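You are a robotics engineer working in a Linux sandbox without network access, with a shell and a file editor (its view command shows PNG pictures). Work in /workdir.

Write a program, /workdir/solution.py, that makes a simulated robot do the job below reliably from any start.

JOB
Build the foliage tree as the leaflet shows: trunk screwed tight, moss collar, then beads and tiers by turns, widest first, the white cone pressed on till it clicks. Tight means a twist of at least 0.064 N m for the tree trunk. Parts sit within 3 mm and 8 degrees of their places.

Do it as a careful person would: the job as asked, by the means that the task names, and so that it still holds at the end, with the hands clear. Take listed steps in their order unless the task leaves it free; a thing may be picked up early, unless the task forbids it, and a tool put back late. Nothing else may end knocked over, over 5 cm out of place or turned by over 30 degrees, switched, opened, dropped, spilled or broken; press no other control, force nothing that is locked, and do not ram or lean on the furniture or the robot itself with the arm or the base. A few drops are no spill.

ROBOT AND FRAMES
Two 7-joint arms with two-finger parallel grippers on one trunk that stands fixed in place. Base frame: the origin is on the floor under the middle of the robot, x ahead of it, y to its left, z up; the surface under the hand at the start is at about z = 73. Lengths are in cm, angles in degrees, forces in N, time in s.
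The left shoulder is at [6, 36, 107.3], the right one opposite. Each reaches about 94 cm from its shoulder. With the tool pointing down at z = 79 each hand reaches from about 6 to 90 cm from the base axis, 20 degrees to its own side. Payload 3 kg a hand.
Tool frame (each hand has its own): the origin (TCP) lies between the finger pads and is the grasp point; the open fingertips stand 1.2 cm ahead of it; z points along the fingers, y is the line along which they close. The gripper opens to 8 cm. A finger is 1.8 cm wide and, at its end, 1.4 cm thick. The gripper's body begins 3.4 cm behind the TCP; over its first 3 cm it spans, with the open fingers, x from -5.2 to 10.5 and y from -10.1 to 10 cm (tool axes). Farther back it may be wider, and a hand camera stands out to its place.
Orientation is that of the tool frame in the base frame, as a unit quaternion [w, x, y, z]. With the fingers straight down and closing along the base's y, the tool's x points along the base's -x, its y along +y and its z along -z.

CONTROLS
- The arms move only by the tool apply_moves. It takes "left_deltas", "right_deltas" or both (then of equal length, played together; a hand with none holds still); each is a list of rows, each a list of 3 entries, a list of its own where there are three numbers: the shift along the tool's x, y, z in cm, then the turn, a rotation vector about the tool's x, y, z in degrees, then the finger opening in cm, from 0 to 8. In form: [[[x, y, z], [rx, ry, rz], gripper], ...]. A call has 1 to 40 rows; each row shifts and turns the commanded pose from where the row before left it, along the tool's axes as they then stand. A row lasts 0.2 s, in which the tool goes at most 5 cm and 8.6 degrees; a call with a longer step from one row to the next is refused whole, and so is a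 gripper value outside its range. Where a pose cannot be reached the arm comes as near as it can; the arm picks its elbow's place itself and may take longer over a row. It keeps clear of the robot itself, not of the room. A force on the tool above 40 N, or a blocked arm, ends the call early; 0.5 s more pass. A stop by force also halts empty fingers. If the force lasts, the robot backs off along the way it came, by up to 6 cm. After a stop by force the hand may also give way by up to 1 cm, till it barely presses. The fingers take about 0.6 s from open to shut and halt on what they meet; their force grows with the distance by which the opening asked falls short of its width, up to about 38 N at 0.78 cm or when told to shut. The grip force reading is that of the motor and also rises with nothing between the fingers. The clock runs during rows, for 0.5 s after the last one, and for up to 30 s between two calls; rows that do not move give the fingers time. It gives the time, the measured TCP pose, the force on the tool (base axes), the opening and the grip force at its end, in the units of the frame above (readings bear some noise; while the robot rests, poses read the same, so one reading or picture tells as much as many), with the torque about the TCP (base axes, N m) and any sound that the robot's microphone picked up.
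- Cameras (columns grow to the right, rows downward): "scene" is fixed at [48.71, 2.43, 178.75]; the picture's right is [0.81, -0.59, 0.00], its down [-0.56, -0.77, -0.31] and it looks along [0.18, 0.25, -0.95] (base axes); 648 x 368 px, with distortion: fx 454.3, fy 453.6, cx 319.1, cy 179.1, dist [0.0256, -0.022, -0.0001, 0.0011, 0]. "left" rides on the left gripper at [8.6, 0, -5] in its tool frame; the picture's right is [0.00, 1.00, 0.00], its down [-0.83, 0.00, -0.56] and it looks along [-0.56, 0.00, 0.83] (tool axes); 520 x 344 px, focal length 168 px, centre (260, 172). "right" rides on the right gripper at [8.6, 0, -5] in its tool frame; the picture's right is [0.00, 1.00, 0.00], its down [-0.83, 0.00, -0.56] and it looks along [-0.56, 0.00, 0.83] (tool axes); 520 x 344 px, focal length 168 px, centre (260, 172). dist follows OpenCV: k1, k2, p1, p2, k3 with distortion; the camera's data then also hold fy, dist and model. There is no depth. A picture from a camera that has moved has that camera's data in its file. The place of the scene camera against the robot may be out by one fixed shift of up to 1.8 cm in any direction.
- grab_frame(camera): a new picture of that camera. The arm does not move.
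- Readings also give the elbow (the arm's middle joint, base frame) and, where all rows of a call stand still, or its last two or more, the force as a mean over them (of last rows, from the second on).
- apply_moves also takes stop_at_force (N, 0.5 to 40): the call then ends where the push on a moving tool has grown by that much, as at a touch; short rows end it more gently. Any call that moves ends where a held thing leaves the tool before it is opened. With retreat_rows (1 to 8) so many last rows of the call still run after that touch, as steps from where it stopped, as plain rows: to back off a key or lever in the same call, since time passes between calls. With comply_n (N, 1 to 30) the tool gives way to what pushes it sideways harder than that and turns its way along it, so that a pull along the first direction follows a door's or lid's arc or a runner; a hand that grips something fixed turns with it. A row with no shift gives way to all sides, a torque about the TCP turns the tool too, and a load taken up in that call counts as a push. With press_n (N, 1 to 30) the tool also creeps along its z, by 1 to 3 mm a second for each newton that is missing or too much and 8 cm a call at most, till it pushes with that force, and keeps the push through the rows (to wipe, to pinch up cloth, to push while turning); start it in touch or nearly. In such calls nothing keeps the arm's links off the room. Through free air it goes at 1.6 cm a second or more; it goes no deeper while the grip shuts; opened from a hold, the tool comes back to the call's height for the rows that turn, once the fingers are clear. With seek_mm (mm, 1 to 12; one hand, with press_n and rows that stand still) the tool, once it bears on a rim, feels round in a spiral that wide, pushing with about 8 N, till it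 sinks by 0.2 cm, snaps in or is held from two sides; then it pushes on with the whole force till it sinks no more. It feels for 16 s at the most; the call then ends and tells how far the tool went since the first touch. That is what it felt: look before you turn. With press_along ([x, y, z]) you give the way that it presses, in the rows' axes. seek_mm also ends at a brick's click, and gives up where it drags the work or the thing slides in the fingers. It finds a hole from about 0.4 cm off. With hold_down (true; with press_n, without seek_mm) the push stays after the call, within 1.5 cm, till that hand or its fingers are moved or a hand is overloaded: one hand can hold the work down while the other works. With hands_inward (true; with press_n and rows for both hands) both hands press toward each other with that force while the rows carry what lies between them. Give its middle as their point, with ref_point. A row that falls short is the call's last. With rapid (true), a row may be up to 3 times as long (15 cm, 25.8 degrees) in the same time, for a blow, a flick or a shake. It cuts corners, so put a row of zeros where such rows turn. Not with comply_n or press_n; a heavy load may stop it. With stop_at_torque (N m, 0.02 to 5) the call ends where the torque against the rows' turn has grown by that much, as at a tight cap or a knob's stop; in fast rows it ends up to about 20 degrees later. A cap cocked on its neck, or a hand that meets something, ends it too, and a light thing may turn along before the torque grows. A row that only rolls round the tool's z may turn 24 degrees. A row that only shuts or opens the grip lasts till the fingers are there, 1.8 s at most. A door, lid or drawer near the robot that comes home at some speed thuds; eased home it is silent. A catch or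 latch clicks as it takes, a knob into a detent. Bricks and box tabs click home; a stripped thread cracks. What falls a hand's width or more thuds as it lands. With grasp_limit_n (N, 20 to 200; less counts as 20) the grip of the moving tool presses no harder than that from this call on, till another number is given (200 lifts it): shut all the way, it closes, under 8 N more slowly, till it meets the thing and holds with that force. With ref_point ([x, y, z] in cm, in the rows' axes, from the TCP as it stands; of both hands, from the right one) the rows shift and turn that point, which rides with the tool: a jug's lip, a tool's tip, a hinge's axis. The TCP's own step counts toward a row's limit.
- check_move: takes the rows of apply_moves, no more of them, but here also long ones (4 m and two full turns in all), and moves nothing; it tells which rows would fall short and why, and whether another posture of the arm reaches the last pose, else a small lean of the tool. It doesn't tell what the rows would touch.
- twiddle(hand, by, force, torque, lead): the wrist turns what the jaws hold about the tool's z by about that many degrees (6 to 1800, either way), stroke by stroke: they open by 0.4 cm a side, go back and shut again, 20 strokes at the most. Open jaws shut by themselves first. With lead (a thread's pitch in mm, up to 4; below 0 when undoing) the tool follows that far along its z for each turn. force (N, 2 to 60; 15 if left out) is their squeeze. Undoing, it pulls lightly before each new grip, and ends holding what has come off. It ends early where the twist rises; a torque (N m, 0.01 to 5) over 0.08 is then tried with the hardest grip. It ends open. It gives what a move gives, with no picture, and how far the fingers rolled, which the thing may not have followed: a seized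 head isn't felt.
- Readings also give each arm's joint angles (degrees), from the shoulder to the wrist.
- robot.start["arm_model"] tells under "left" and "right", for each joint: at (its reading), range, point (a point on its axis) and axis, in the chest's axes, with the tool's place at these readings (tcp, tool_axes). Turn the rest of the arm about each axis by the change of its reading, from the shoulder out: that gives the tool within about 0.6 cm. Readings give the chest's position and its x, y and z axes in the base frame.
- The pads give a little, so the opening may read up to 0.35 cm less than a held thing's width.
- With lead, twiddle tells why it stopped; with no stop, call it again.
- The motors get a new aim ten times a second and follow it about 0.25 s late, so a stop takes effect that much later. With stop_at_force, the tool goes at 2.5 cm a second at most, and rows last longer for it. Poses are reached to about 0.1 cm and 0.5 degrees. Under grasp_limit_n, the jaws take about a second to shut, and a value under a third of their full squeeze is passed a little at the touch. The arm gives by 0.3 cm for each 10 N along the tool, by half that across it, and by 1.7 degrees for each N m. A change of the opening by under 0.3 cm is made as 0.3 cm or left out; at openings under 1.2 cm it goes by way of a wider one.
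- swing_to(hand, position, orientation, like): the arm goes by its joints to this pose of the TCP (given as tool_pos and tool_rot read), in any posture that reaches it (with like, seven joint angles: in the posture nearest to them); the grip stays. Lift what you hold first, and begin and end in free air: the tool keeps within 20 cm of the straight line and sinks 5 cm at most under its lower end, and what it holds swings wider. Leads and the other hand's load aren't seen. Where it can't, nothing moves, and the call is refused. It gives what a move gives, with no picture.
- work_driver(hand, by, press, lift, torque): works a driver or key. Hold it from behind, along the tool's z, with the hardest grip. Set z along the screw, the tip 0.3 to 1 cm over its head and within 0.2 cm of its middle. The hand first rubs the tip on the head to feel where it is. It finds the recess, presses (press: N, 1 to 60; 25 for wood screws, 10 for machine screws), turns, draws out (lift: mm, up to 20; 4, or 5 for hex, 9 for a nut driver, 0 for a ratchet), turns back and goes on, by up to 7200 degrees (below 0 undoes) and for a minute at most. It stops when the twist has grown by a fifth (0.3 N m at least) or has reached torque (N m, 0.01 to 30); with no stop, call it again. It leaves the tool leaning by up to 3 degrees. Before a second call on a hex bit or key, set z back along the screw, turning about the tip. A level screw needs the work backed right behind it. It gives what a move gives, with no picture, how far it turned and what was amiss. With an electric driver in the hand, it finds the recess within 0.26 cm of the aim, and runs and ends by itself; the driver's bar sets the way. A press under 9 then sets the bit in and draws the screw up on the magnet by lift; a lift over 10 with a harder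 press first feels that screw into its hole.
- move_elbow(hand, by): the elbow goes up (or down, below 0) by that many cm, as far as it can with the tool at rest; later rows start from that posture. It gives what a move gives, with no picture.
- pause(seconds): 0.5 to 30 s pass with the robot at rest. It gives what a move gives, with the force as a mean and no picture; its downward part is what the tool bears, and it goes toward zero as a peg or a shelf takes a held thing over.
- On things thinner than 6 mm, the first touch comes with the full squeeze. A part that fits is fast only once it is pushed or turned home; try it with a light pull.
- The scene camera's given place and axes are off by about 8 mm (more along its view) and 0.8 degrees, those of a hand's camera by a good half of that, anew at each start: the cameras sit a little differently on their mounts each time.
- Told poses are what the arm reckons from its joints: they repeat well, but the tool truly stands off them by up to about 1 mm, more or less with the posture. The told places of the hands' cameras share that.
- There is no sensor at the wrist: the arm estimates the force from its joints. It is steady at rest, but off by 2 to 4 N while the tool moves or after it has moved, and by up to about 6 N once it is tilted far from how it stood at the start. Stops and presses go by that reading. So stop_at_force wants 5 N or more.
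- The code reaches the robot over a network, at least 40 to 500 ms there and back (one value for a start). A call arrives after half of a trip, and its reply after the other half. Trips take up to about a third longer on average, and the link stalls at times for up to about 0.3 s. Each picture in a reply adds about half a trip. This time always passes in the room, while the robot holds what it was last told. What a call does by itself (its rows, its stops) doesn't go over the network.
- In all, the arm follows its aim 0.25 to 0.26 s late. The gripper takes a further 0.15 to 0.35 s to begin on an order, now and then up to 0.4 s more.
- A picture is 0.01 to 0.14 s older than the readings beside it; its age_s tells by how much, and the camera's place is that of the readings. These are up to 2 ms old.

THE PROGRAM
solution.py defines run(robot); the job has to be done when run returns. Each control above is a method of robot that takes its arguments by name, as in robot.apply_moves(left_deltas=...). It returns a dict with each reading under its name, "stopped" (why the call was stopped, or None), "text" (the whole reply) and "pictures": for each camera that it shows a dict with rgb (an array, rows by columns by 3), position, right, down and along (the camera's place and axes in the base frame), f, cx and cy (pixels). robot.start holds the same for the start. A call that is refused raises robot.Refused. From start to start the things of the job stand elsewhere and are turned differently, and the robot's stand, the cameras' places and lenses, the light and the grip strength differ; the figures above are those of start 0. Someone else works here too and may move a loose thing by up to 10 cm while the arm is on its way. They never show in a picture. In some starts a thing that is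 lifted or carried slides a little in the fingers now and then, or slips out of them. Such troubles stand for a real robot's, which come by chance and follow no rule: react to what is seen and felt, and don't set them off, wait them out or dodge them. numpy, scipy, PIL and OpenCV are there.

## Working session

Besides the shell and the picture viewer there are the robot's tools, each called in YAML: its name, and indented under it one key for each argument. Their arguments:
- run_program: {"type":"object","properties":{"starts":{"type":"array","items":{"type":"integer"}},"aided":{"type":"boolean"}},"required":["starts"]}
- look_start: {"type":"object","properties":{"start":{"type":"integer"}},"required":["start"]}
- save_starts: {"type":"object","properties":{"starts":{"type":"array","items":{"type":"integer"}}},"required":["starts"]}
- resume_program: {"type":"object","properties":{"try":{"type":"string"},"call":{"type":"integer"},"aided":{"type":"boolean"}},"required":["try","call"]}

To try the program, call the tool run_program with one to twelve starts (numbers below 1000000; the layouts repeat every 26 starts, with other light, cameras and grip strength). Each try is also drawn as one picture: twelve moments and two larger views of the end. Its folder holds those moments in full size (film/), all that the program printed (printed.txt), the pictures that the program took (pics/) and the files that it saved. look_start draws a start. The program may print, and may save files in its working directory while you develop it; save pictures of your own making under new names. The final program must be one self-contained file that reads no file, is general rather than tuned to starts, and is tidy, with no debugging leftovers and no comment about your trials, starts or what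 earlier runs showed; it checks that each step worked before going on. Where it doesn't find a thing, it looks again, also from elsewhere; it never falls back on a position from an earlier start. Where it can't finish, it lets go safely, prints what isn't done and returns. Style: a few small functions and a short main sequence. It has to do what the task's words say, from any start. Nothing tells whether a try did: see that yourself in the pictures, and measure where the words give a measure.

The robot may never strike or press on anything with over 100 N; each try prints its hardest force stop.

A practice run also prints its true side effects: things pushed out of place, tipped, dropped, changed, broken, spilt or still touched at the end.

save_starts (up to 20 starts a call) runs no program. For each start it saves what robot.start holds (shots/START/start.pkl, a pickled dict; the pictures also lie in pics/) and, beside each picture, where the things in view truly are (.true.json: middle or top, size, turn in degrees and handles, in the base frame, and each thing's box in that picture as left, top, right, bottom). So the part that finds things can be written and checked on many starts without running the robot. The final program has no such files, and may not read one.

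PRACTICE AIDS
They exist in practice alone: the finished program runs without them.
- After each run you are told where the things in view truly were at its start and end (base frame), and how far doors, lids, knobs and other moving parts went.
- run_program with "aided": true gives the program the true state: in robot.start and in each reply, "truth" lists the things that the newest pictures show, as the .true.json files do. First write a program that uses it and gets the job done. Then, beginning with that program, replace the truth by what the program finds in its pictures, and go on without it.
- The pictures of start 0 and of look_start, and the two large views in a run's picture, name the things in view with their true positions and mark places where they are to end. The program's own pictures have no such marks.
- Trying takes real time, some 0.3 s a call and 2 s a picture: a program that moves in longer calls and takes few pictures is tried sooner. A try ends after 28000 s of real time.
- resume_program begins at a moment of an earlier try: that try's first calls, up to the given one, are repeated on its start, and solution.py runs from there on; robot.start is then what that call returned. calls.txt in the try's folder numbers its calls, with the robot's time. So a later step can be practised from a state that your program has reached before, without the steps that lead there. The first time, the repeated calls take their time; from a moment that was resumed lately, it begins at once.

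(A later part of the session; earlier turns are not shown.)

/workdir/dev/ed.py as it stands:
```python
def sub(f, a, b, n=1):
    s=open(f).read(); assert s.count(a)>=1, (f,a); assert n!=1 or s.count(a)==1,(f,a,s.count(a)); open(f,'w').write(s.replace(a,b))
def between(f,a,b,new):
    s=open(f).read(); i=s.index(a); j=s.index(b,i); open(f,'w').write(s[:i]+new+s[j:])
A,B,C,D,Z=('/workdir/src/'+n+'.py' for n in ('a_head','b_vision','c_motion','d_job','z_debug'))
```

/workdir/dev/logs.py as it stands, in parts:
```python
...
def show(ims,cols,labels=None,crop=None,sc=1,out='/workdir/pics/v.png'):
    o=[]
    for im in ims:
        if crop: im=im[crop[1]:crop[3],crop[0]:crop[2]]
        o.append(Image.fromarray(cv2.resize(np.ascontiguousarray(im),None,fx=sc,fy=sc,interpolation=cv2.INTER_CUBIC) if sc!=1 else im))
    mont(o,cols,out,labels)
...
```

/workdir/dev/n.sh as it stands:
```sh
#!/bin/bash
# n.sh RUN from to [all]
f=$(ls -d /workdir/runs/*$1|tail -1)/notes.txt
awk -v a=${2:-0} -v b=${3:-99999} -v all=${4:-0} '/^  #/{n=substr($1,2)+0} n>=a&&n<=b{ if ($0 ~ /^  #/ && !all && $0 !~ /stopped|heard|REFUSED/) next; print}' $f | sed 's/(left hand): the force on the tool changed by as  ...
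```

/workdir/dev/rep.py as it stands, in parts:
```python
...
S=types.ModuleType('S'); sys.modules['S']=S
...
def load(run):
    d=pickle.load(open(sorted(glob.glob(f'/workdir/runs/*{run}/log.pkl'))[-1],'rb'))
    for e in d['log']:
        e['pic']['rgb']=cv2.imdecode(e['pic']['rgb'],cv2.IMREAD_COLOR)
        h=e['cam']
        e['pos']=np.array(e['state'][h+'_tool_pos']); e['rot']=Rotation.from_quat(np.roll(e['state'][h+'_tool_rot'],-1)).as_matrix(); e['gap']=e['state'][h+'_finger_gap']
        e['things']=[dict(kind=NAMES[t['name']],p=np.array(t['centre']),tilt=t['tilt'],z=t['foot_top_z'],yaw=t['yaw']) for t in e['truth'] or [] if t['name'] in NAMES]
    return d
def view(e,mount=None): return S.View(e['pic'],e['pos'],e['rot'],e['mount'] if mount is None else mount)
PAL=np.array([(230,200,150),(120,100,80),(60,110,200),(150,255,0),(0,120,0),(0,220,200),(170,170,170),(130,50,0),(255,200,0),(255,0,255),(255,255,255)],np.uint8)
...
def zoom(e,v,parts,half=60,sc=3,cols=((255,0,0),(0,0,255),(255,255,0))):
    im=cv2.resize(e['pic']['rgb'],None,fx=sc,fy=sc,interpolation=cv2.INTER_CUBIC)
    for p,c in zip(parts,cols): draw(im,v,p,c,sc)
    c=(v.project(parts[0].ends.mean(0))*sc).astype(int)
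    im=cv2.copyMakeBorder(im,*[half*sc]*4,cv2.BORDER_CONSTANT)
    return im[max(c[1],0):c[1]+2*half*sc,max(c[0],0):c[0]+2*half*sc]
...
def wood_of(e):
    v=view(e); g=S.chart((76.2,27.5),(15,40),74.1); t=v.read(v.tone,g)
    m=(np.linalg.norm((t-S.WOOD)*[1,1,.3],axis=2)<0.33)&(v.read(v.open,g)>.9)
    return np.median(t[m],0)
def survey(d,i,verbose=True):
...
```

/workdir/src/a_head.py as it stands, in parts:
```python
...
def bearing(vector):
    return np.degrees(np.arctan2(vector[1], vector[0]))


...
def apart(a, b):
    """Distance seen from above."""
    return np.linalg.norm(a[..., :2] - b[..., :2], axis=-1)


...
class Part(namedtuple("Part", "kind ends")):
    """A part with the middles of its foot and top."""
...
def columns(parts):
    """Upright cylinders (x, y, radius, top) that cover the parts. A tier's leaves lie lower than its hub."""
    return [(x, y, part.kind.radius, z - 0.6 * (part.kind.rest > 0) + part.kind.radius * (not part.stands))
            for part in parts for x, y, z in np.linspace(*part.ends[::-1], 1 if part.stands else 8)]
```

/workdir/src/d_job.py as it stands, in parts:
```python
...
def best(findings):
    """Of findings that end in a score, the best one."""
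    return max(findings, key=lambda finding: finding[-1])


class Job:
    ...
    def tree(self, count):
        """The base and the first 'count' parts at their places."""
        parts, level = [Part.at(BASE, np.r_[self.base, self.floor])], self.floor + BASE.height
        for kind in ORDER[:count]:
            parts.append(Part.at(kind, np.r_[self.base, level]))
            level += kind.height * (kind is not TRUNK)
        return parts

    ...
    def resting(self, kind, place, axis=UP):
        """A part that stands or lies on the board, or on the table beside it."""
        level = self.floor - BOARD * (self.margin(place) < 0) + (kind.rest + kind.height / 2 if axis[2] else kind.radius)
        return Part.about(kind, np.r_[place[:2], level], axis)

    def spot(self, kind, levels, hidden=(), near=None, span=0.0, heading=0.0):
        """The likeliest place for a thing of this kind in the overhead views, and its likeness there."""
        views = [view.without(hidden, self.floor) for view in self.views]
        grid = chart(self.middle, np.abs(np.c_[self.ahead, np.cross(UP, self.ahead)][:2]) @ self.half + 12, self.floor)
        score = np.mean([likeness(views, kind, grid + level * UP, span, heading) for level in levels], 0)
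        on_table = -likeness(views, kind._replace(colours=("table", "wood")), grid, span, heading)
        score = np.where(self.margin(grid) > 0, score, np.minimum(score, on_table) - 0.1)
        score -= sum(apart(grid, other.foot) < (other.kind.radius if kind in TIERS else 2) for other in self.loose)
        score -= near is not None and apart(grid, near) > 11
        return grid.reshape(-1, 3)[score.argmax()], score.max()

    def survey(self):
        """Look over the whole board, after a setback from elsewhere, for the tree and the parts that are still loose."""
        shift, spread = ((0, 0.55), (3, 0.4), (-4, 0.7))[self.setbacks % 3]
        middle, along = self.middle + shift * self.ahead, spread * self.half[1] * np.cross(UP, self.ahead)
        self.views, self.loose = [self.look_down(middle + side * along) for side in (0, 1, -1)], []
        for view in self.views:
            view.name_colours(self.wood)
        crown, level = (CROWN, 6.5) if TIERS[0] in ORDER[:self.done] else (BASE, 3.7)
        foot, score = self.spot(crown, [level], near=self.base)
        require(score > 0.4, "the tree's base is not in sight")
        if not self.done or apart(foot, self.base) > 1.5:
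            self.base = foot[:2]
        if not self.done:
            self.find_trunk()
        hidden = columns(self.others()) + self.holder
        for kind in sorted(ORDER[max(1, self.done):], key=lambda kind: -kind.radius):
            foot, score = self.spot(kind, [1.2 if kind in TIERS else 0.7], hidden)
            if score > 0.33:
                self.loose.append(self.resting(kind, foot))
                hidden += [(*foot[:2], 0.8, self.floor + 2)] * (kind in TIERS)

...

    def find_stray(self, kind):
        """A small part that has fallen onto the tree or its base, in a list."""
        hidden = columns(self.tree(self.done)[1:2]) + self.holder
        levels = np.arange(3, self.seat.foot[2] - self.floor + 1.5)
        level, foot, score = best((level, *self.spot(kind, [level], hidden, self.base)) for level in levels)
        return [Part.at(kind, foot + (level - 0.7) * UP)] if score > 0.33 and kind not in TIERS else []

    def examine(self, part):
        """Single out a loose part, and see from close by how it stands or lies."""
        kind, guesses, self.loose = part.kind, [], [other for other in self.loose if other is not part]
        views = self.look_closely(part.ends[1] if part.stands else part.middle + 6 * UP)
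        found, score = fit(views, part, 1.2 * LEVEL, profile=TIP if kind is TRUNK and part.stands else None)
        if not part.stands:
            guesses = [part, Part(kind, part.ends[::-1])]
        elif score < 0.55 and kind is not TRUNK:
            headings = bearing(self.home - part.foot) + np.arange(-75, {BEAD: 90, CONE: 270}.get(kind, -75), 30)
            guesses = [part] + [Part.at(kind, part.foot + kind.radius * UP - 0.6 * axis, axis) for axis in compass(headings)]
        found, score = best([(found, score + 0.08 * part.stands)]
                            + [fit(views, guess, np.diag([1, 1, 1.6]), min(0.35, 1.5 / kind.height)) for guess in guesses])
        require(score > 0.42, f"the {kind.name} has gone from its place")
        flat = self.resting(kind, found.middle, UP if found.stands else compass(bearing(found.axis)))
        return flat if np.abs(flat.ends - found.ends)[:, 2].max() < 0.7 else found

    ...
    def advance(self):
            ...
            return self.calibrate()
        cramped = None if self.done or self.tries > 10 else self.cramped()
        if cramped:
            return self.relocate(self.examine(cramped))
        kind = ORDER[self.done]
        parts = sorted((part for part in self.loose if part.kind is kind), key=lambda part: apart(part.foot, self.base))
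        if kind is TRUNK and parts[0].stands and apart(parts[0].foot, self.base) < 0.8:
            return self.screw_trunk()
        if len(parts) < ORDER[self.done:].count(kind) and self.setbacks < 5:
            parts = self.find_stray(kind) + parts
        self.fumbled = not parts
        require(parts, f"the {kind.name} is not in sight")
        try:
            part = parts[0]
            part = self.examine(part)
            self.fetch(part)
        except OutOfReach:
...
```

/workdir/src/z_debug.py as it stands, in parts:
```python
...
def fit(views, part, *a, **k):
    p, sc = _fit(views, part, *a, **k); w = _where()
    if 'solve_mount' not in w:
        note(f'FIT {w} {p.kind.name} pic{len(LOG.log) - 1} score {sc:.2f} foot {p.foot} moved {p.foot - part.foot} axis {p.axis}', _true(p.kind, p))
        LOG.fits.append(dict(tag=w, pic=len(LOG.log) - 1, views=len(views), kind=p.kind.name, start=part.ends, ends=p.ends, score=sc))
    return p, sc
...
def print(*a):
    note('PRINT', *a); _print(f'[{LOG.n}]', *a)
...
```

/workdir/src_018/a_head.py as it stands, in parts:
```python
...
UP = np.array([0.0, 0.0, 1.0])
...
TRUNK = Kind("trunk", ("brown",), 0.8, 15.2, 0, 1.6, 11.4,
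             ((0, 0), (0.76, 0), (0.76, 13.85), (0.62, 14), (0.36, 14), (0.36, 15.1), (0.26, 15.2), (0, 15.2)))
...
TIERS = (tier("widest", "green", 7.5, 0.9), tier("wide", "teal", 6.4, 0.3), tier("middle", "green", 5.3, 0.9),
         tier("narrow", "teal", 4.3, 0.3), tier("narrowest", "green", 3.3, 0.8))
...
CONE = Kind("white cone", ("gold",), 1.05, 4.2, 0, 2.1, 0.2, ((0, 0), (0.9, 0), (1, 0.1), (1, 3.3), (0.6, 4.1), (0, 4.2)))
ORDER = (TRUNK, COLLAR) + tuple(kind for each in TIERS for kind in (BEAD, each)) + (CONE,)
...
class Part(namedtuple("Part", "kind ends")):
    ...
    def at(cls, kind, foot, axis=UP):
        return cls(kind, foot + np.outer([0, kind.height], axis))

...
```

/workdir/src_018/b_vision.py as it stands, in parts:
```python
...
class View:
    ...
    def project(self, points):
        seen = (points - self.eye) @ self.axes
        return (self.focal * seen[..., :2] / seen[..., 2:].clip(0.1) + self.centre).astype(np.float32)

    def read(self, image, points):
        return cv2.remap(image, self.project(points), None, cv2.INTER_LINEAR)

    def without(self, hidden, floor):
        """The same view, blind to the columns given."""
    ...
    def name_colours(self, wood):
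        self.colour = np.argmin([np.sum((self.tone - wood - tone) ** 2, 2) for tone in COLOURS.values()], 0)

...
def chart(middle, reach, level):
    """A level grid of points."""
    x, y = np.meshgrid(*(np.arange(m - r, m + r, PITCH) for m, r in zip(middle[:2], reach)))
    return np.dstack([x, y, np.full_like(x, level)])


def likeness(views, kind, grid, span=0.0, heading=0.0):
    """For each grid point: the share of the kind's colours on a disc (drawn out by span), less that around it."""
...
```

View /workdir/pics/v.png

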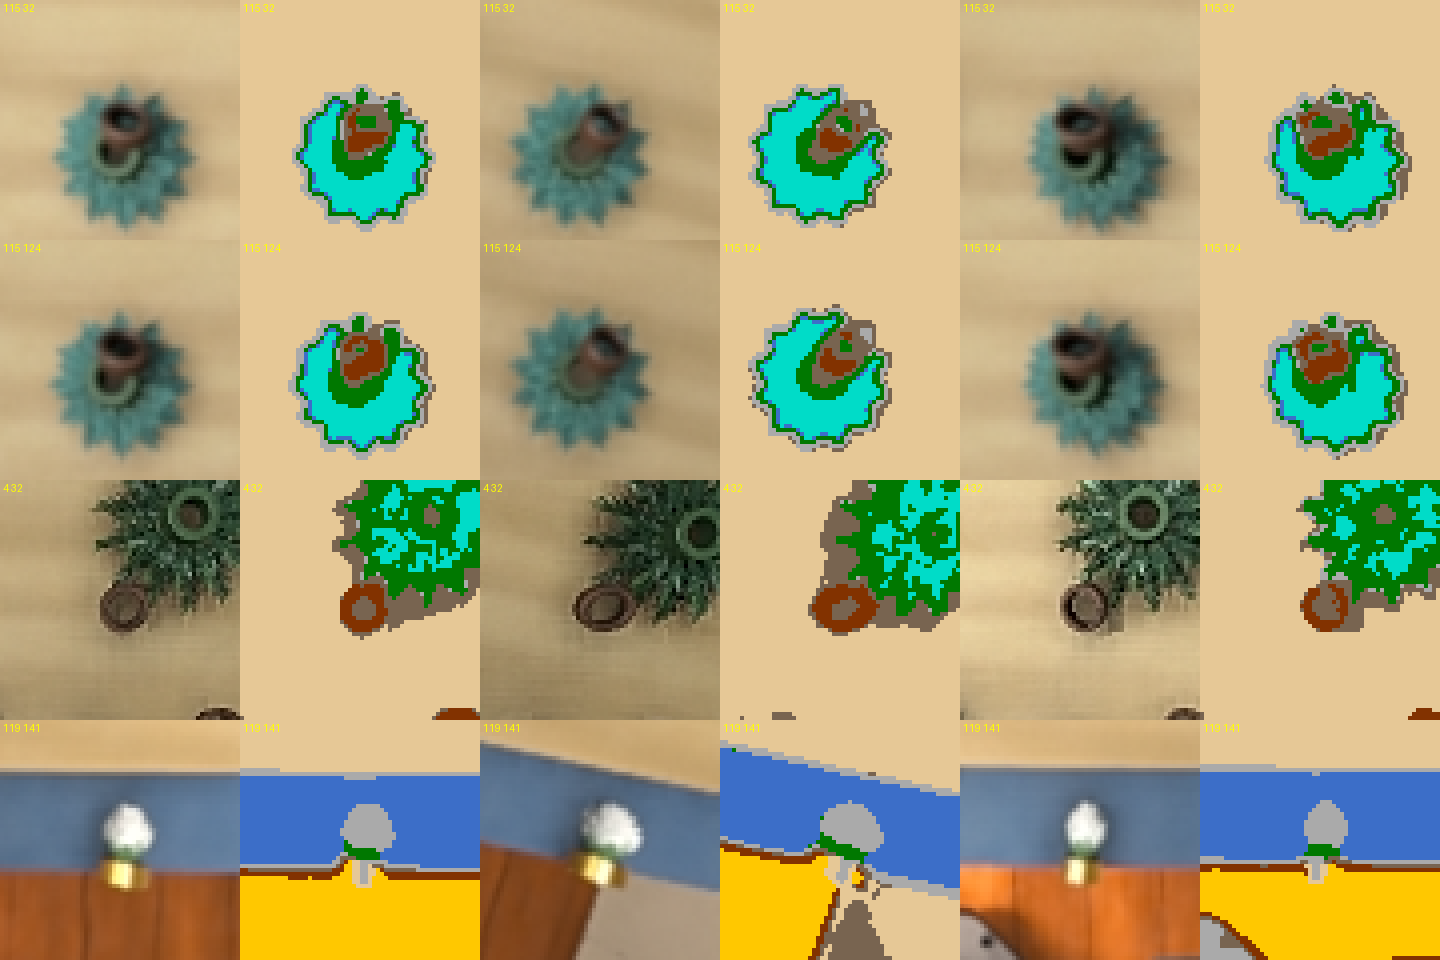

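```bash
cd /workdir/dev && cat > t30.py <<'E'
from rep import *
import time
def peaks(j,kind,levels,hidden,n=3):
    views=[v.without(hidden,j.floor) for v in j.views]
    grid=S.chart(j.middle,j.half+10,j.floor)
    sc=np.array([S.likeness(views,kind,grid+l*S.UP) for l in levels]); out=[]
    for _ in range(n):
        l,a,b=np.unravel_index(sc.argmax(),sc.shape); out.append(f'({grid[a,b,0]:.1f},{grid[a,b,1]:.1f},{levels[l]:.1f}):{sc.max():.2f}')
        sc[:,S.apart(grid,grid[a,b])<3]=-1
    return out
for n,I in (('018_start115',(26,32,38,52,100,124,140,148)),('018_start4',(26,32,38,79,88)),('018_start119',(33,39,141,146,151)),('018_start113',(14,33,100)),('018_start3',(15,64,77))):
    d=load(n); L=d['log']
    sv=[i for i,e in enumerate(L) if e['tag']=='survey/look_down'][2::3]
    for i in I:
        i=min(sv,key=lambda k:abs(k-i))
        j=survey(d,i,False); 
        hid=S.columns(j.tree(j.done)[1:2]+[p for p in j.loose if p.kind in (S.BEAD,S.TRUNK)])+j.holder
        nb=sum(p.kind is S.BEAD for p in j.loose)
        print(n,i,'done',j.done,'beads',nb,'/',S.ORDER[j.done:].count(S.BEAD),*peaks(j,S.BEAD,np.arange(0,12.),hid))
        print('      cone',sum(p.kind is S.CONE for p in j.loose),*peaks(j,S.CONE._replace(colours=('grey',)),np.arange(0,12.),hid,4))
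E
python t30.py
```

```text
018_start115 26 done 0 beads 5 / 5 (81.7,-23.5,11.0):0.19 (63.7,78.2,11.0):0.18 (65.0,20.2,6.0):0.18
      cone 1 (97.5,49.2,3.0):0.56 (93.7,18.8,2.0):0.51 (95.2,8.5,0.0):0.49 (94.7,39.2,0.0):0.46
018_start115 32 done 0 beads 4 / 5 (80.7,42.2,1.0):0.41 (85.2,78.2,11.0):0.28 (62.7,-23.5,10.0):0.21
      cone 1 (84.0,26.8,1.0):0.94 (98.5,49.2,5.0):0.61 (93.2,19.2,3.0):0.53 (94.7,39.0,0.0):0.50
018_start115 38 done 0 beads 4 / 5 (80.7,41.8,2.0):0.56 (81.7,-23.5,11.0):0.20 (65.2,20.5,6.0):0.19
      cone 1 (63.7,-1.8,1.0):0.94 (97.7,49.2,3.0):0.58 (93.7,18.8,2.0):0.50 (90.2,12.5,11.0):0.50
018_start115 52 done 1 beads 4 / 5 (80.7,41.8,2.0):0.62 (67.7,22.2,0.0):0.20 (79.5,39.0,5.0):0.19
      cone 1 (63.7,-1.5,1.0):0.96 (97.5,49.2,3.0):0.58 (70.2,27.5,8.0):0.58 (68.5,32.0,4.0):0.56
018_start115 100 done 7 beads 1 / 2 (80.7,41.8,2.0):0.56 (81.7,-23.5,11.0):0.19 (63.7,78.2,11.0):0.19
      cone 1 (63.7,-1.8,1.0):0.95 (97.5,49.2,3.0):0.57 (93.7,18.8,2.0):0.50 (95.0,8.8,0.0):0.49
018_start115 124 done 9 beads 0 / 1 (80.7,41.8,2.0):0.55 (85.2,78.2,11.0):0.28 (79.5,38.8,6.0):0.22
      cone 1 (63.7,-1.2,2.0):0.96 (98.5,49.2,5.0):0.62 (93.2,19.2,3.0):0.51 (95.2,8.5,0.0):0.49
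018_start115 140 done 9 beads 0 / 1 (80.2,41.5,2.0):0.46 (81.5,-23.5,11.0):0.19 (63.7,78.2,11.0):0.18
      cone 1 (63.7,-1.8,1.0):0.97 (97.2,49.2,3.0):0.55 (93.7,18.8,2.0):0.50 (95.2,8.5,0.0):0.49
018_start115 148 done 9 beads 0 / 1 (80.2,41.8,2.0):0.35 (85.7,78.2,11.0):0.28 (64.7,78.2,10.0):0.16
      cone 1 (63.7,-1.8,1.0):0.95 (97.7,48.5,6.0):0.60 (93.2,19.2,3.0):0.51 (95.0,8.8,0.0):0.50
018_start4 26 done 0 beads 5 / 5 (63.5,78.0,11.0):0.15 (81.7,-23.5,11.0):0.11 (85.2,30.2,0.0):0.07
      cone 1 (90.2,13.0,11.0):0.63 (85.2,30.8,3.0):0.61 (97.5,49.2,3.0):0.55 (92.7,19.5,3.0):0.52
018_start4 32 done 0 beads 5 / 5 (84.5,78.2,11.0):0.17 (64.7,78.2,10.0):0.16 (67.5,21.0,4.0):0.10
      cone 1 (98.5,49.2,5.0):0.61 (93.0,19.5,3.0):0.56 (95.0,17.2,0.0):0.52 (95.0,8.8,0.0):0.51
018_start4 38 done 0 beads 4 / 5 (67.0,21.2,3.0):0.25 (102.0,28.5,9.0):0.20 (65.5,17.2,10.0):0.20
      cone 1 (54.7,27.5,6.0):0.73 (56.0,42.8,11.0):0.67 (55.2,47.5,8.0):0.66 (54.7,54.2,6.0):0.66
018_start4 79 done 2 beads 5 / 5 (67.7,22.5,0.0):0.23 (63.5,78.0,11.0):0.18 (67.2,19.5,8.0):0.17
      cone 1 (70.2,27.5,8.0):0.65 (66.0,7.0,2.0):0.59 (90.2,13.0,11.0):0.56 (97.5,49.2,3.0):0.55
018_start4 88 done 2 beads 5 / 5 (86.2,78.2,11.0):0.16 (64.7,78.2,10.0):0.15 (66.0,7.5,0.0):0.11
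      cone 0 (66.0,7.0,2.0):0.77 (98.5,49.2,5.0):0.62 (65.5,27.5,10.0):0.60 (71.0,27.5,8.0):0.56
018_start119 33 done 0 beads 5 / 5 (65.0,20.5,5.0):0.31 (65.2,17.5,11.0):0.27 (64.5,23.5,0.0):0.24
      cone 1 (54.2,27.0,1.0):0.70 (56.7,52.8,8.0):0.66 (55.7,42.0,5.0):0.66 (56.7,38.2,8.0):0.65
018_start119 39 done 0 beads 5 / 5 (85.5,78.2,11.0):0.23 (68.0,21.2,3.0):0.20 (64.5,23.0,0.0):0.15
      cone 0 (57.2,-6.2,0.0):0.96 (98.0,49.0,5.0):0.59 (94.0,18.5,2.0):0.52 (95.0,40.2,0.0):0.50
018_start119 141 done 12 beads 0 / 0 (65.0,20.0,5.0):0.28 (66.2,17.2,10.0):0.24 (67.5,22.0,0.0):0.23
      cone 0 (57.0,-6.2,0.0):0.89 (55.7,27.2,5.0):0.69 (56.0,52.2,6.0):0.64 (54.7,30.2,2.0):0.64
018_start119 146 done 12 beads 0 / 0 (67.7,20.8,0.0):0.19 (85.7,78.2,11.0):0.18 (65.0,78.2,10.0):0.16
      cone 0 (57.2,-6.2,0.0):0.95 (98.0,49.0,5.0):0.61 (68.2,68.2,0.0):0.53 (94.0,18.8,2.0):0.53
018_start119 151 done 12 beads 0 / 0 (64.2,21.2,3.0):0.51 (52.2,78.2,5.0):0.30 (64.0,18.2,7.0):0.27
      cone 0 (57.0,-6.2,0.0):0.89 (95.2,8.5,0.0):0.73 (87.5,13.5,9.0):0.66 (90.0,11.8,6.0):0.66
018_start113 15 done 0 beads 5 / 5 (65.2,20.8,5.0):0.26 (65.2,17.8,11.0):0.19 (81.7,-23.5,11.0):0.15
      cone 1 (89.7,13.0,11.0):0.61 (85.5,30.5,3.0):0.52 (63.2,62.0,0.0):0.52 (96.7,49.2,3.0):0.49
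018_start113 33 done 0 beads 5 / 5 (81.7,-23.5,11.0):0.18 (64.2,78.0,11.0):0.14 (65.2,20.8,5.0):0.11
      cone 1 (89.5,13.0,11.0):0.60 (68.0,68.0,0.0):0.52 (95.0,8.5,0.0):0.49 (96.5,49.0,3.0):0.49
018_start113 101 done 7 beads 2 / 2 (66.7,21.8,0.0):0.24 (66.2,17.2,11.0):0.21 (81.7,-23.5,11.0):0.18
      cone 0 (64.7,-3.0,3.0):0.70 (90.5,12.5,10.0):0.59 (96.7,49.0,3.0):0.53 (63.2,61.2,0.0):0.53
018_start3 15 done 0 beads 5 / 5 (68.5,21.8,4.0):0.20 (65.2,21.0,8.0):0.13 (64.0,23.8,0.0):0.12
      cone 1 (97.7,49.5,5.0):0.60 (85.2,31.0,3.0):0.57 (93.5,19.5,2.0):0.51 (94.7,9.2,0.0):0.49
018_start3 64 done 1 beads 5 / 5 (67.2,21.0,3.0):0.26 (81.7,-23.5,11.0):0.16 (67.5,18.0,10.0):0.15
      cone 1 (65.0,-3.8,3.0):0.78 (69.7,25.0,11.0):0.60 (91.0,12.5,10.0):0.59 (65.7,25.2,11.0):0.55
018_start3 77 done 1 beads 5 / 5 (54.2,78.2,5.0):0.22 (64.5,22.2,1.0):0.22 (65.0,17.5,8.0):0.18
      cone 1 (70.2,27.5,7.0):0.70 (86.0,14.5,11.0):0.68 (89.5,12.2,7.0):0.66 (94.7,8.8,1.0):0.66
```

```bash
cd /workdir/dev && cat > t31.py <<'E'
from rep import *
import re
for r in sorted(glob.glob('../runs/018*/notes.txt')):
    sc=[float(x) for x in re.findall(r'white con\([^)]*\):([-\d.]+)',open(r).read())]
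    n=r.split('/')[2]; d=load(n); L=d['log']; w=wood_of(L[1]); T=[];B=[]
    for e in [e for e in L if e['tag']=='survey/look_down'][3:30]:
        v=view(e)
        for t in e['things']:
            if t['kind']=='white cone' and t['tilt']<3: T.append(v.read(v.tone,(t['p']+[0,0,0.9])[None,None])[0,0]-w)
            if t['kind']=='base' and e['done']==0: B.append(v.read(v.tone,(t['p']+[-3,0,2])[None,None])[0,0]-w)
    print(n,'gold',np.percentile(sc,[0,10,50,100]),'white',np.median(T,0),np.percentile(np.array(T)[:,2],[10,90]),'base',np.median(B,0),'wood',w)
E
python t31.py
```

```text
018_start0 gold [0.26 0.4  0.47 0.51] white [ 0.37  0.22 -0.2 ] [-2.68 -0.06] base [ 0.37  0.23 -0.06] wood [-0.26 -0.26  2.68]
018_start1 gold [0.4  0.41 0.59 0.84] white [ 0.37  0.24 -0.13] [-0.42 -0.04] base [ 0.34  0.25 -0.08] wood [-0.37 -0.28  2.61]
018_start113 gold [0.32 0.33 0.38 0.54] white [ 0.36  0.23 -0.05] [-0.29  0.02] base [ 0.36  0.23 -0.02] wood [-0.4  -0.25  2.62]
018_start114 gold [0.39 0.42 0.56 0.84] white [ 0.38  0.25 -0.05] [-0.36  0.07] base [ 0.36  0.24 -0.03] wood [-0.54 -0.31  2.51]
018_start115 gold [0.23 0.54 0.6  0.66] white [ 0.37  0.21 -0.26] [-0.42 -0.16] base [ 0.36  0.23 -0.08] wood [-0.36 -0.26  2.63]
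018_start117 gold [0.4  0.43 0.78 0.93] white [ 0.36  0.22 -0.22] [-2.6   0.01] base [ 0.36  0.23 -0.03] wood [-0.28 -0.22  2.6 ]
018_start118 gold [0.44 0.53 0.57 0.73] white [ 0.38  0.27 -0.04] [-2.57  0.05] base [ 0.37  0.24 -0.04] wood [-0.37 -0.33  2.57]
018_start119 gold [0.   0.   0.   0.66] white [ 0.31  0.22 -0.24] [-0.34 -0.12] base [ 0.34  0.23 -0.03] wood [-0.44 -0.3   2.65]
018_start2 gold [0.01 0.05 0.56 0.68] white [0.38 0.25 0.05] [-0.49  0.16] base [0.33 0.23 0.03] wood [-0.42 -0.32  2.59]
018_start3 gold [0.38 0.4  0.43 0.6 ] white [ 0.36  0.24 -0.04] [-0.3   0.08] base [ 0.36  0.24 -0.01] wood [-0.61 -0.33  2.53]
018_start4 gold [0.26 0.27 0.33 0.7 ] white [ 0.4   0.23 -0.13] [-0.35 -0.02] base [ 0.37  0.23 -0.05] wood [-0.35 -0.27  2.61]
018_start5 gold [0.5  0.51 0.6  0.79] white [ 0.15  0.15 -0.27] [-0.41 -0.13] base [ 0.37  0.24 -0.05] wood [-0.27 -0.28  2.64]
```

```bash
cd /workdir/dev && cat > t32.py <<'E'
from rep import *
ims=[];lab=[]
for n,i,p in (('018_start119',151,(64.2,21.2,77.1)),('018_start119',33,(65,20.5,79.1))):
    d=load(n); L=d['log']; w=wood_of(L[1])
    for e in L[i-2:i+1]:
        v=view(e); v.name_colours(w); c=v.project(np.array(p,float)).astype(int)
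        for im in (e['pic']['rgb'],PAL[v.colour]):
            im=cv2.copyMakeBorder(im,*[60]*4,cv2.BORDER_CONSTANT); x,y=np.clip(c+60,60,[580,400])
            ims.append(cv2.resize(im[y-60:y+60,x-60:x+60],None,fx=2,fy=2,interpolation=cv2.INTER_NEAREST)); lab.append(f'{n[9:]} {i}')
show(ims,6,lab)
E
python t32.py
```

```text
(no output)
```

View /workdir/pics/v.png

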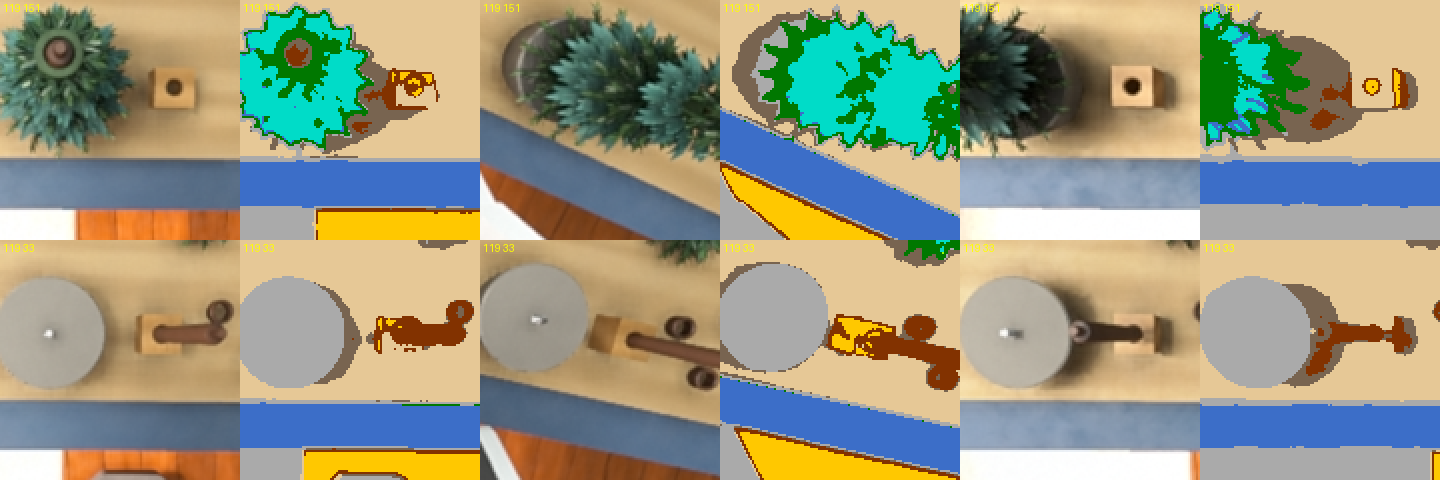

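```bash
cd /workdir/dev && python - <<'E'
from ed import *
between(D,'    def find_stray(','    def examine(','''    def find_stray(self, kind):
        """A small part that has fallen onto other things, in a list. The cone is sought by either end in turn."""
        hidden = columns(self.tree(self.done)[1:2] + [part for part in self.loose if part.kind in (kind, TRUNK)]) + self.holder
        look = kind._replace(colours=("grey",)) if kind is CONE and self.setbacks % 2 else kind
        levels = np.arange(0, self.seat.foot[2] - self.floor + 1.5)
        level, foot, score = best((level, *self.spot(look, [level], hidden)) for level in levels)
        return [Part.at(kind, foot + (level - 0.7) * UP)] if score > 0.3 and kind not in TIERS else []

''')
sub(D,'''        on_table = -likeness(views, kind._replace(colours=("table", "wood")), grid, span, heading)''',
'''        on_table = -likeness(views, kind._replace(colours={"table", "wood", "gold"} - set(kind.colours)), grid, span, heading)''')
sub(D,'''        score -= sum(apart(grid, other.foot) < (other.kind.radius if kind in TIERS else 2) for other in self.loose)
''','''        score -= sum(apart(grid, other.foot) < other.kind.radius + 0.7 for other in self.loose if (other.kind in TIERS) == (kind in TIERS))
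''')
sub(D,'''            if score > 0.33:
                self.loose.append(self.resting(kind, foot))''','''            if score > (0.2 if kind is CONE else 0.33):
                self.loose.append(self.resting(kind, foot))''')
sub(D,'''            guesses = [part] + [Part.at(kind, part.foot + kind.radius * UP - 0.6 * axis, axis) for axis in compass(headings)]''',
'''            guesses = [part] + [Part.at(kind, part.foot + kind.radius * UP - back * axis, axis)
                                for axis in compass(headings) for back in np.arange(0.6, kind.height, 2.3)]''')
sub(D,'''and self.setbacks < 5:''','''and (self.setbacks < 5 or not parts):''')
E
W=200 ./n.sh 018_start4 140 500 | grep -vE "SURVEY|touch" | head -70;  W=200 ./n.sh 018_start115 640 850 | grep -vE "touch" | head -30
```

```text
  #140 309s swing relocate/set_down/carry [76.82, 13.92, 102.96] gap 0.0 F [0.0, -3.2, -1.5] q [21, 33, -4, 80, -4, 59, -139] heard: thud | stopped (left hand): the held thing left the tool; the comma
PRINT Setback: stopped (left hand): the held thing left the tool; the commanded pose is now the measured one
FIT survey/find_trunk trunk pic32 score 0.64 foot [67.57 16.   74.1 ] moved [-0.17  0.25  0.  ] axis [0. 0. 1.] err [-0.13 -0.  ] top 0.10 tilt 0
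FIT examine white cone pic34 score 0.70 foot [85.35 30.49 74.1 ] moved [ 0.36 -0.01  0.  ] axis [0. 0. 1.] err [-0.05 -0.01] top 0.00 tilt 0
EXAMINED white cone [85.35 30.49 74.1 ] [0. 0. 1.] err [-0.05 -0.01] top 0.00 tilt 0
CHOOSE white cone [85.35 30.49 74.1 ] -> [65.99 -7.5  74.1 ] room 3.2 z [ 0.14  0.1  -0.98] q [   8.   47.   -4.   55.   -4.   70. -138.]
FIT relocate/take white cone pic35 score 0.66 foot [85.37 30.48 74.1 ] moved [ 0.02 -0.01  0.  ] axis [0. 0. 1.] err [-0.03 -0.02] top 0.00 tilt 0
PRINT TEST DROP white cone [85.35 30.57 94.26]
  #171 368s apply relocate/set_down/carry [85.39, 30.54, 95.89] gap 3.3 F [-0.3, 0.7, -0.4] q [7, 49, -2, 62, -6, 61, -136] heard: thud
PRINT Setback: test drop
FIT survey/find_trunk trunk pic38 score 0.64 foot [67.6 15.9 74.1] moved [-0.14 -0.1   0.  ] axis [0. 0. 1.] err [-0.1 -0.1] top 0.10 tilt 0
FIT examine white cone pic40 score 0.71 foot [85.38 30.53 74.1 ] moved [0.39 0.03 0.  ] axis [0. 0. 1.] err [-0.02 -0.07] top 0.00 tilt 0
EXAMINED white cone [85.38 30.53 74.1 ] [0. 0. 1.] err [-0.02 -0.07] top 0.00 tilt 0
CHOOSE white cone [85.38 30.53 74.1 ] -> [65.99  7.5  74.1 ] room 3.9 z [ 0.33 -0.07 -0.94] q [ -10.   39.   19.   76.  -12.   47. -183.]
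FIT relocate/take white cone pic41 score 0.69 foot [85.39 30.54 74.1 ] moved [0.   0.02 0.  ] axis [0. 0. 1.] err [-0.01 -0.06] top 0.00 tilt 0
FIT survey/find_trunk trunk pic44 score 0.65 foot [67.59 15.89 74.1 ] moved [-0.15  0.14  0.  ] axis [0. 0. 1.] err [-0.11 -0.11] top 0.10 tilt 0
FIT examine trunk pic46 score 0.70 foot [67.65 16.01 74.1 ] moved [0.07 0.12 0.  ] axis [0. 0. 1.] err [-0.05  0.01] top 0.10 tilt 0
EXAMINED trunk [67.65 16.01 74.1 ] [0. 0. 1.] err [-0.05  0.01] top 0.10 tilt 0
CHOOSE trunk [67.65 16.01 74.1 ] -> [67.74 27.75 78.1 ] room 11.8 z [ 0.  0. -1.] q [  18.   19.   -0.   99.   -0.   62. -126.]
FIT fetch/take trunk pic47 score 0.84 foot [67.48 15.91 74.1 ] moved [-0.17 -0.1   0.  ] axis [0. 0. 1.] err [-0.22 -0.09] top 0.10 tilt 0
TOUCHED trunk slid 0.03 [69.59 25.29 80.32]
FIT fetch/stand_trunk trunk pic48 score 0.81 foot [69.71 25.41 80.31] moved [0.14 0.12 0.  ] axis [-0.01 -0.01  1.  ] err [-0.16 -0.06] top 0.01 tilt 0
FIT fetch/stand_trunk base pic48 score 0.49 foot [67.5  27.44 74.1 ] moved [-0.24 -0.31  0.  ] axis [0. 0. 1.] err [-0.2  -0.06] top -1.40 tilt 0
LOWERED trunk [67.53 27.42 78.5 ] goal [67.5  27.44 78.1 ]
FIT survey/find_trunk trunk pic51 score 0.80 foot [67.51 27.56 78.4 ] moved [-0.23 -0.19  0.  ] axis [0. 0. 1.] err [-0.09  0.06] top -0.10 tilt 0
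FIT examine bead pic53 score 0.56 foot [76.89 14.58 74.1 ] moved [ 0.15 -0.17  0.  ] axis [0. 0. 1.] err [-0.11 -0.02] top -1.10 tilt 25
EXAMINED bead [76.89 14.58 74.1 ] [0. 0. 1.] err [-0.11 -0.02] top -1.10 tilt 25
CHOOSE bead [76.89 14.58 74.1 ] -> [65.99 -7.5  74.1 ] None
CHOOSE bead [76.89 14.58 74.1 ] -> [70.49 -6.   74.1 ] None
CHOOSE bead [76.89 14.58 74.1 ] -> [70.49 -7.5  74.1 ] None
CHOOSE bead [76.89 14.58 74.1 ] -> [85.49 33.   74.1 ] None
PRINT Setback: the bead is out of the hand's reach
FIT survey/find_trunk trunk pic56 score 0.77 foot [67.57 27.51 78.4 ] moved [-0.17 -0.24  0.  ] axis [0. 0. 1.] err [-0.03  0.01] top -0.10 tilt 0
FIT screw_trunk/sight_trunk trunk pic58 score 0.72 foot [67.52 27.49 78.1 ] moved [-0.22 -0.26  0.  ] axis [0. 0. 1.] err [-0.08 -0.01] top -0.40 tilt 0
  #296 678s twidd screw_trunk [67.57, 27.44, 90.78] gap 2.56 F [-0.3, 0.3, -1.2] q [-10, 25, 19, 111, -12, 45, -115] fingers rolled: 136.0 | strokes: 3 | stopped: the twist at the wrist rose to the to
FIT inspect/sight_trunk trunk pic60 score 0.78 foot [67.52 27.46 78.1 ] moved [-0.   -0.02  0.  ] axis [0. 0. 1.] err [-0.08  0.06] top 0.00 tilt 0
INSPECTED done 1 base [67.52 27.46]
FIT examine moss collar pic65 score 0.94 foot [67.16 39.98 74.1 ] moved [-0.08 -0.02  0.  ] axis [0. 0. 1.] err [-0.04 -0.02] top 0.00 tilt 0
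EXAMINED moss collar [67.16 39.98 74.1 ] [0. 0. 1.] err [-0.04 -0.02] top 0.00 tilt 0
CHOOSE moss collar [67.16 39.98 74.1 ] -> [67.52 27.46 89.2 ] room 3.3 z [ 0.11 -0.33 -0.94] q [ -4.  12.  -5. 111.  25.  57.  86.]
FIT fetch/take moss collar pic66 score 0.95 foot [67.15 39.97 74.1 ] moved [-0.01 -0.01  0.  ] axis [0. 0. 1.] err [-0.05 -0.03] top 0.00 tilt 0
PRINT TEST DROP moss collar [67.15 40.03 89.51]
  #334 749s apply fetch/mount_part/carry [67.18, 39.92, 91.16] gap 6.6 F [0.2, 1.0, 1.4] q [-3, 22, -4, 115, 32, 44, 77] heard: thud
PRINT Setback: test drop
FIT inspect/sight_trunk trunk pic68 score 0.77 foot [67.54 27.45 78.1 ] moved [ 0.02 -0.01  0.  ] axis [0. 0. 1.] err [-0.06  0.05] top 0.00 tilt 0
INSPECTED done 1 base [67.54 27.45]
FIT examine moss collar pic73 score 0.94 foot [67.14 39.99 74.1 ] moved [ 0.15 -0.01  0.  ] axis [0. 0. 1.] err [-0.06 -0.01] top 0.00 tilt 0
EXAMINED moss collar [67.14 39.99 74.1 ] [0. 0. 1.] err [-0.06 -0.01] top 0.00 tilt 0
CHOOSE moss collar [67.14 39.99 74.1 ] -> [67.54 27.45 89.2 ] room 3.3 z [ 0.11 -0.33 -0.94] q [ -4.  12.  -5. 111.  25.  57.  86.]
FIT fetch/take moss collar pic74 score 0.95 foot [67.13 39.99 74.1 ] moved [-0.01 -0.    0.  ] axis [0. 0. 1.] err [-0.07 -0.01] top 0.00 tilt 0
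TOUCHED moss collar slid -0.07 [67.51 28.6  93.89]
LOWERED moss collar [67.62 27.48 89.26] goal [67.54 27.45 89.2 ]
  #395 866s apply fetch/release [67.6, 27.47, 90.83] gap 6.76 F [-1.2, -2.8, 0.5] q [5, 35, 2, 90, 1, 75, 7] heard: thud
FIT inspect/sight_trunk trunk pic76 score 0.79 foot [67.51 27.44 78.1 ] moved [-0.03 -0.01  0.  ] axis [0. 0. 1.] err [-0.09  0.04] top 0.00 tilt 0
INSPECTED done 2 base [67.51 27.44]
FIT examine bead pic81 score 0.57 foot [76.9  14.56 74.1 ] moved [-0.09  0.06  0.  ] axis [0. 0. 1.] err [-0.1  -0.04] top -1.10 tilt 25
EXAMINED bead [76.9  14.56 74.1 ] [0. 0. 1.] err [-0.1  -0.04] top -1.10 tilt 25
CHOOSE bead [76.9  14.56 74.1 ] -> [67.51 27.44 89.2 ] None
CHOOSE bead [76.9  14.56 74.1 ] -> [65.99 -7.5  74.1 ] None
CHOOSE bead [76.9  14.56 74.1 ] -> [70.49 -6.   74.1 ] None
CHOOSE bead [76.9  14.56 74.1 ] -> [70.49 -7.5  74.1 ] None
CHOOSE bead [76.9  14.56 74.1 ] -> [85.49 24.   74.1 ] None
CHOOSE bead [76.9  14.56 74.1 ] -> [85.49 34.5  74.1 ] None
HANDS right
FIT pass_over/examine bead pic83 score 0.66 foot [76.77 14.19 74.1 ] moved [-0.22 -0.31  0.  ] axis [0. 0. 1.] err [-0.23 -0.41] top -1.10 tilt 25
EXAMINED bead [76.77 14.19 74.1 ] [0. 0. 1.] err [-0.23 -0.41] top -1.10 tilt 25
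CHOOSE bead [76.77 14.19 74.1 ] -> [65.99 -7.5  74.1 ] None
CHOOSE bead [76.77 14.19 74.1 ] -> [70.49 -6.   74.1 ] None
CHOOSE bead [76.77 14.19 74.1 ] -> [70.49 -7.5  74.1 ] None
CHOOSE bead [76.77 14.19 74.1 ] -> [85.49 24.   74.1 ] None
SURVEY done=9 pic116 widest ti(67.7,26.8):0.66 narrow ti(79.2,42.3):0.35 narrowest(69.5,49.8):0.63 bead(81.7,41.8):0.26 white con(65.7,-3.2):0.61
FIT examine narrow tier pic118 score 0.63 foot [79.9  42.56 74.4 ] moved [0.66 0.3  0.  ] axis [0. 0. 1.] err [ 0.2  -0.14] top -0.00 tilt 0
EXAMINED narrow tier [79.9  42.56 74.4 ] [0. 0. 1.] err [ 0.2  -0.14] top -0.00 tilt 0
CHOOSE narrow tier [79.9  42.56 74.4 ] -> [67.57 27.43 88.6 ] room 5.0 z [ 0.11 -0.33 -0.94] q [-6. 36. -5. 74. 25. 69. 89.]
FIT fetch/take narrow tier pic119 score 0.62 foot [80.86 42.7  74.4 ] moved [0.96 0.14 0.  ] axis [0. 0. 1.] err [ 1.16 -0.  ] top -0.00 tilt 0
PRINT Setback: the fingers landed on something by the narrow tier
FIT inspect/sight_trunk trunk pic121 score 0.83 foot [67.56 27.44 78.1 ] moved [-0.01  0.01  0.  ] axis [0. 0. 1.] err [-0.04  0.04] top -0.00 tilt 0
INSPECTED done 9 base [67.56 27.44]
SURVEY done=9 pic124 widest ti(67.7,27.5):0.70 narrow ti(79.2,42.3):0.35 narrowest(69.5,49.8):0.67 bead(81.5,42.0):0.26 white con(65.7,-3.2):0.63
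FIT examine narrow tier pic126 score 0.64 foot [79.89 42.58 74.4 ] moved [0.65 0.32 0.  ] axis [0. 0. 1.] err [ 0.19 -0.12] top -0.00 tilt 0
EXAMINED narrow tier [79.89 42.58 74.4 ] [0. 0. 1.] err [ 0.19 -0.12] top -0.00 tilt 0
CHOOSE narrow tier [79.89 42.58 74.4 ] -> [67.56 27.44 88.6 ] room 5.0 z [ 0.11 -0.33 -0.94] q [-6. 36. -5. 74. 25. 69. 89.]
FIT fetch/take narrow tier pic127 score 0.65 foot [79.86 42.54 74.4 ] moved [-0.03 -0.05  0.  ] axis [0. 0. 1.] err [ 0.16 -0.16] top -0.00 tilt 0
TOUCHED narrow tier slid 0.01 [67.59 28.56 93.84]
PRINT Setback: the narrow tier does not go on
FIT inspect/sight_trunk trunk pic129 score 0.82 foot [67.6  27.41 78.1 ] moved [ 0.04 -0.03  0.  ] axis [0. 0. 1.] err [-0.1   0.01] top -0.00 tilt 0
INSPECTED done 9 base [67.6  27.41]
SURVEY done=9 pic132 widest ti(67.7,27.8):0.66 narrow ti(79.5,42.5):0.35 narrowest(69.5,49.8):0.65 bead(81.2,41.0):0.19 white con(65.7,-3.2):0.58
FIT examine narrow tier pic134 score 0.66 foot [80.5  41.83 74.4 ] moved [ 1.01 -0.68  0.  ] axis [0. 0. 1.] err [ 0.7  -0.97] top -0.00 tilt 0
EXAMINED narrow tier [80.5  41.83 74.4 ] [0. 0. 1.] err [ 0.7  -0.97] top -0.00 tilt 0
CHOOSE narrow tier [80.5  41.83 74.4 ] -> [67.6  27.41 88.6 ] room 4.9 z [ 0.04 -0.34 -0.94] q [-6. 41. -6. 65. 24. 77. 80.]
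FIT fetch/take narrow tier pic135 score 0.81 foot [80.35 41.74 74.4 ] moved [-0.16 -0.1   0.  ] axis [0. 0. 1.] err [ 0.55 -1.06] top -0.00 tilt 0
PRINT Setback: the fingers missed the narrow tier
FIT inspect/sight_trunk trunk pic137 score 0.83 foot [67.63 27.4  78.1 ] moved [ 0.02 -0.01  0.  ] axis [0. 0. 1.] err [-0.07  0.  ] top -0.00 tilt 0
INSPECTED done 9 base [67.63 27.4 ]
SURVEY done=9 pic140 widest ti(67.7,26.8):0.66 narrow ti(79.7,42.8):0.34 narrowest(69.5,49.8):0.63 bead(81.2,41.3):0.12 white con(65.7,-3.2):0.63
FIT examine narrow tier pic142 score 0.73 foot [80.44 41.65 74.4 ] moved [ 0.7  -1.11  0.  ] axis [0. 0. 1.] err [ 0.24 -1.45] top -0.00 tilt 0
EXAMINED narrow tier [80.44 41.65 74.4 ] [0. 0. 1.] err [ 0.24 -1.45] top -0.00 tilt 0
CHOOSE narrow tier [80.44 41.65 74.4 ] -> [67.63 27.4  88.6 ] room 5.0 z [ 0.04 -0.34 -0.94] q [-5. 41. -6. 65. 24. 77. 80.]
```

```bash
cd /workdir/dev && cat > t33.py <<'E'
from rep import *
import re,time
sc={}
for r in sorted(glob.glob('../runs/01[78]*/notes.txt')):
    for m in re.finditer(r'FIT examine (.*?) pic\d+ score ([\d.]+).*axis \[0. 0. 1.\].*err \[(.*?)\].*tilt 0$',open(r).read(),re.M):
        if np.abs(np.array(m[3].split(),float)).max()<.3: sc.setdefault(m[1],[]).append(float(m[2]))
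for k,v in sc.items(): print(k,len(v),np.percentile(v,[0,5,50,100]))
ims=[];lab=[]
for n,I,foot in (('018_start4',(53,81,90,99),(76.8,14.7,74.1)),('018_start115',(118,126),(80.7,41.8,75.4)),('018_start115',(134,142),(80.2,41.5,75.4))):
    d=load(n); L=d['log']
    for i in I:
        views=[view(e) for e in L[i-1:i+1]]; t=min((t for t in L[i]['things'] if t['kind']=='bead'),key=lambda t:np.linalg.norm(t['p']-foot))
        part=S.Part.at(S.BEAD,np.array(foot)); f0,s0=S.fit(views,part,1.2*S.LEVEL)
        out=[]
        for tilt in (0.35,0.7):
            f,s=S.fit(views,part,np.diag([1,1,1.6]),tilt); out.append(f'{s:.2f} {f.middle-t["p"]} tilt {np.degrees(np.arccos(f.axis[2])):.0f} to {S.bearing(f.axis):.0f}')
        ly=max((S.fit(views,S.Part.at(S.BEAD,part.foot+1.3*S.UP-.6*a,a),np.diag([1,1,1.6]),.35) for a in S.compass(np.arange(90,270,30))),key=lambda x:x[1])
        print(n,i,t['p'],t['tilt'],f'flat {s0:.2f} |',*out,f'| lying {ly[1]:.2f}',sep='  ')
        ims+=[zoom(e,v,[f],40,3) for e,v in zip(L[i-1:i+1],views)]; lab+=[str(i)]*2
show(ims,6,lab)
E
python t33.py
```

```text
bead 163 [0.56 0.58 0.63 0.71]
white cone 103 [0.58 0.59 0.64 0.71]
trunk 15 [0.65 0.65 0.67 0.78]
moss collar 14 [0.82 0.85 0.91 0.94]
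widest tier 9 [0.69 0.7  0.73 0.77]
wide tier 10 [0.74 0.75 0.78 0.8 ]
middle tier 9 [0.68 0.69 0.73 0.78]
narrow tier 10 [0.63 0.63 0.77 0.81]
narrowest tier 8 [0.71 0.72 0.74 0.78]
018_start4  53  [77.  14.6 75.2]  25  flat 0.56 |  0.60 [ 0.   -0.07 -0.2 ] tilt 16 to 53  0.60 [-0.09 -0.09 -0.32] tilt 24 to 2  | lying 0.52
018_start4  81  [77.  14.6 75.1]  25  flat 0.57 |  0.59 [ 0.02 -0.08 -0.12] tilt 16 to 54  0.55 [-0.15 -0.12 -0.39] tilt 31 to 42  | lying 0.54
018_start4  90  [77.  14.6 75.1]  25  flat 0.55 |  0.60 [ 0.03 -0.05 -0.09] tilt 14 to 50  0.57 [-0.04 -0.05 -0.23] tilt 28 to -3  | lying 0.53
018_start4  99  [77.  14.6 75.1]  25  flat 0.55 |  0.60 [-0.02 -0.09 -0.13] tilt 18 to 43  0.59 [-0.09 -0.07 -0.19] tilt 23 to 4  | lying 0.52
018_start115  118  [81.  41.8 76.1]  28  flat 0.93 |  0.90 [-0.07 -0.01 -0.13] tilt 20 to 166  0.88 [-0.09 -0.01 -0.16] tilt 35 to 167  | lying 0.80
018_start115  126  [81.  41.8 76.1]  28  flat 0.92 |  0.89 [-0.08 -0.03 -0.06] tilt 20 to 167  0.89 [-0.1  0.  -0.1] tilt 40 to 168  | lying 0.79
018_start115  134  [80.3 41.6 76.2]  31  flat 0.92 |  0.98 [ 0.06 -0.04  0.08] tilt 16 to 63  0.96 [ 0.06 -0.04  0.12] tilt 21 to 73  | lying 0.81
018_start115  142  [80.4 41.5 76.1]  28  flat 0.96 |  0.95 [ 0.   -0.03  0.08] tilt 19 to 161  0.92 [ 0.04 -0.02  0.1 ] tilt 23 to 72  | lying 0.83
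```

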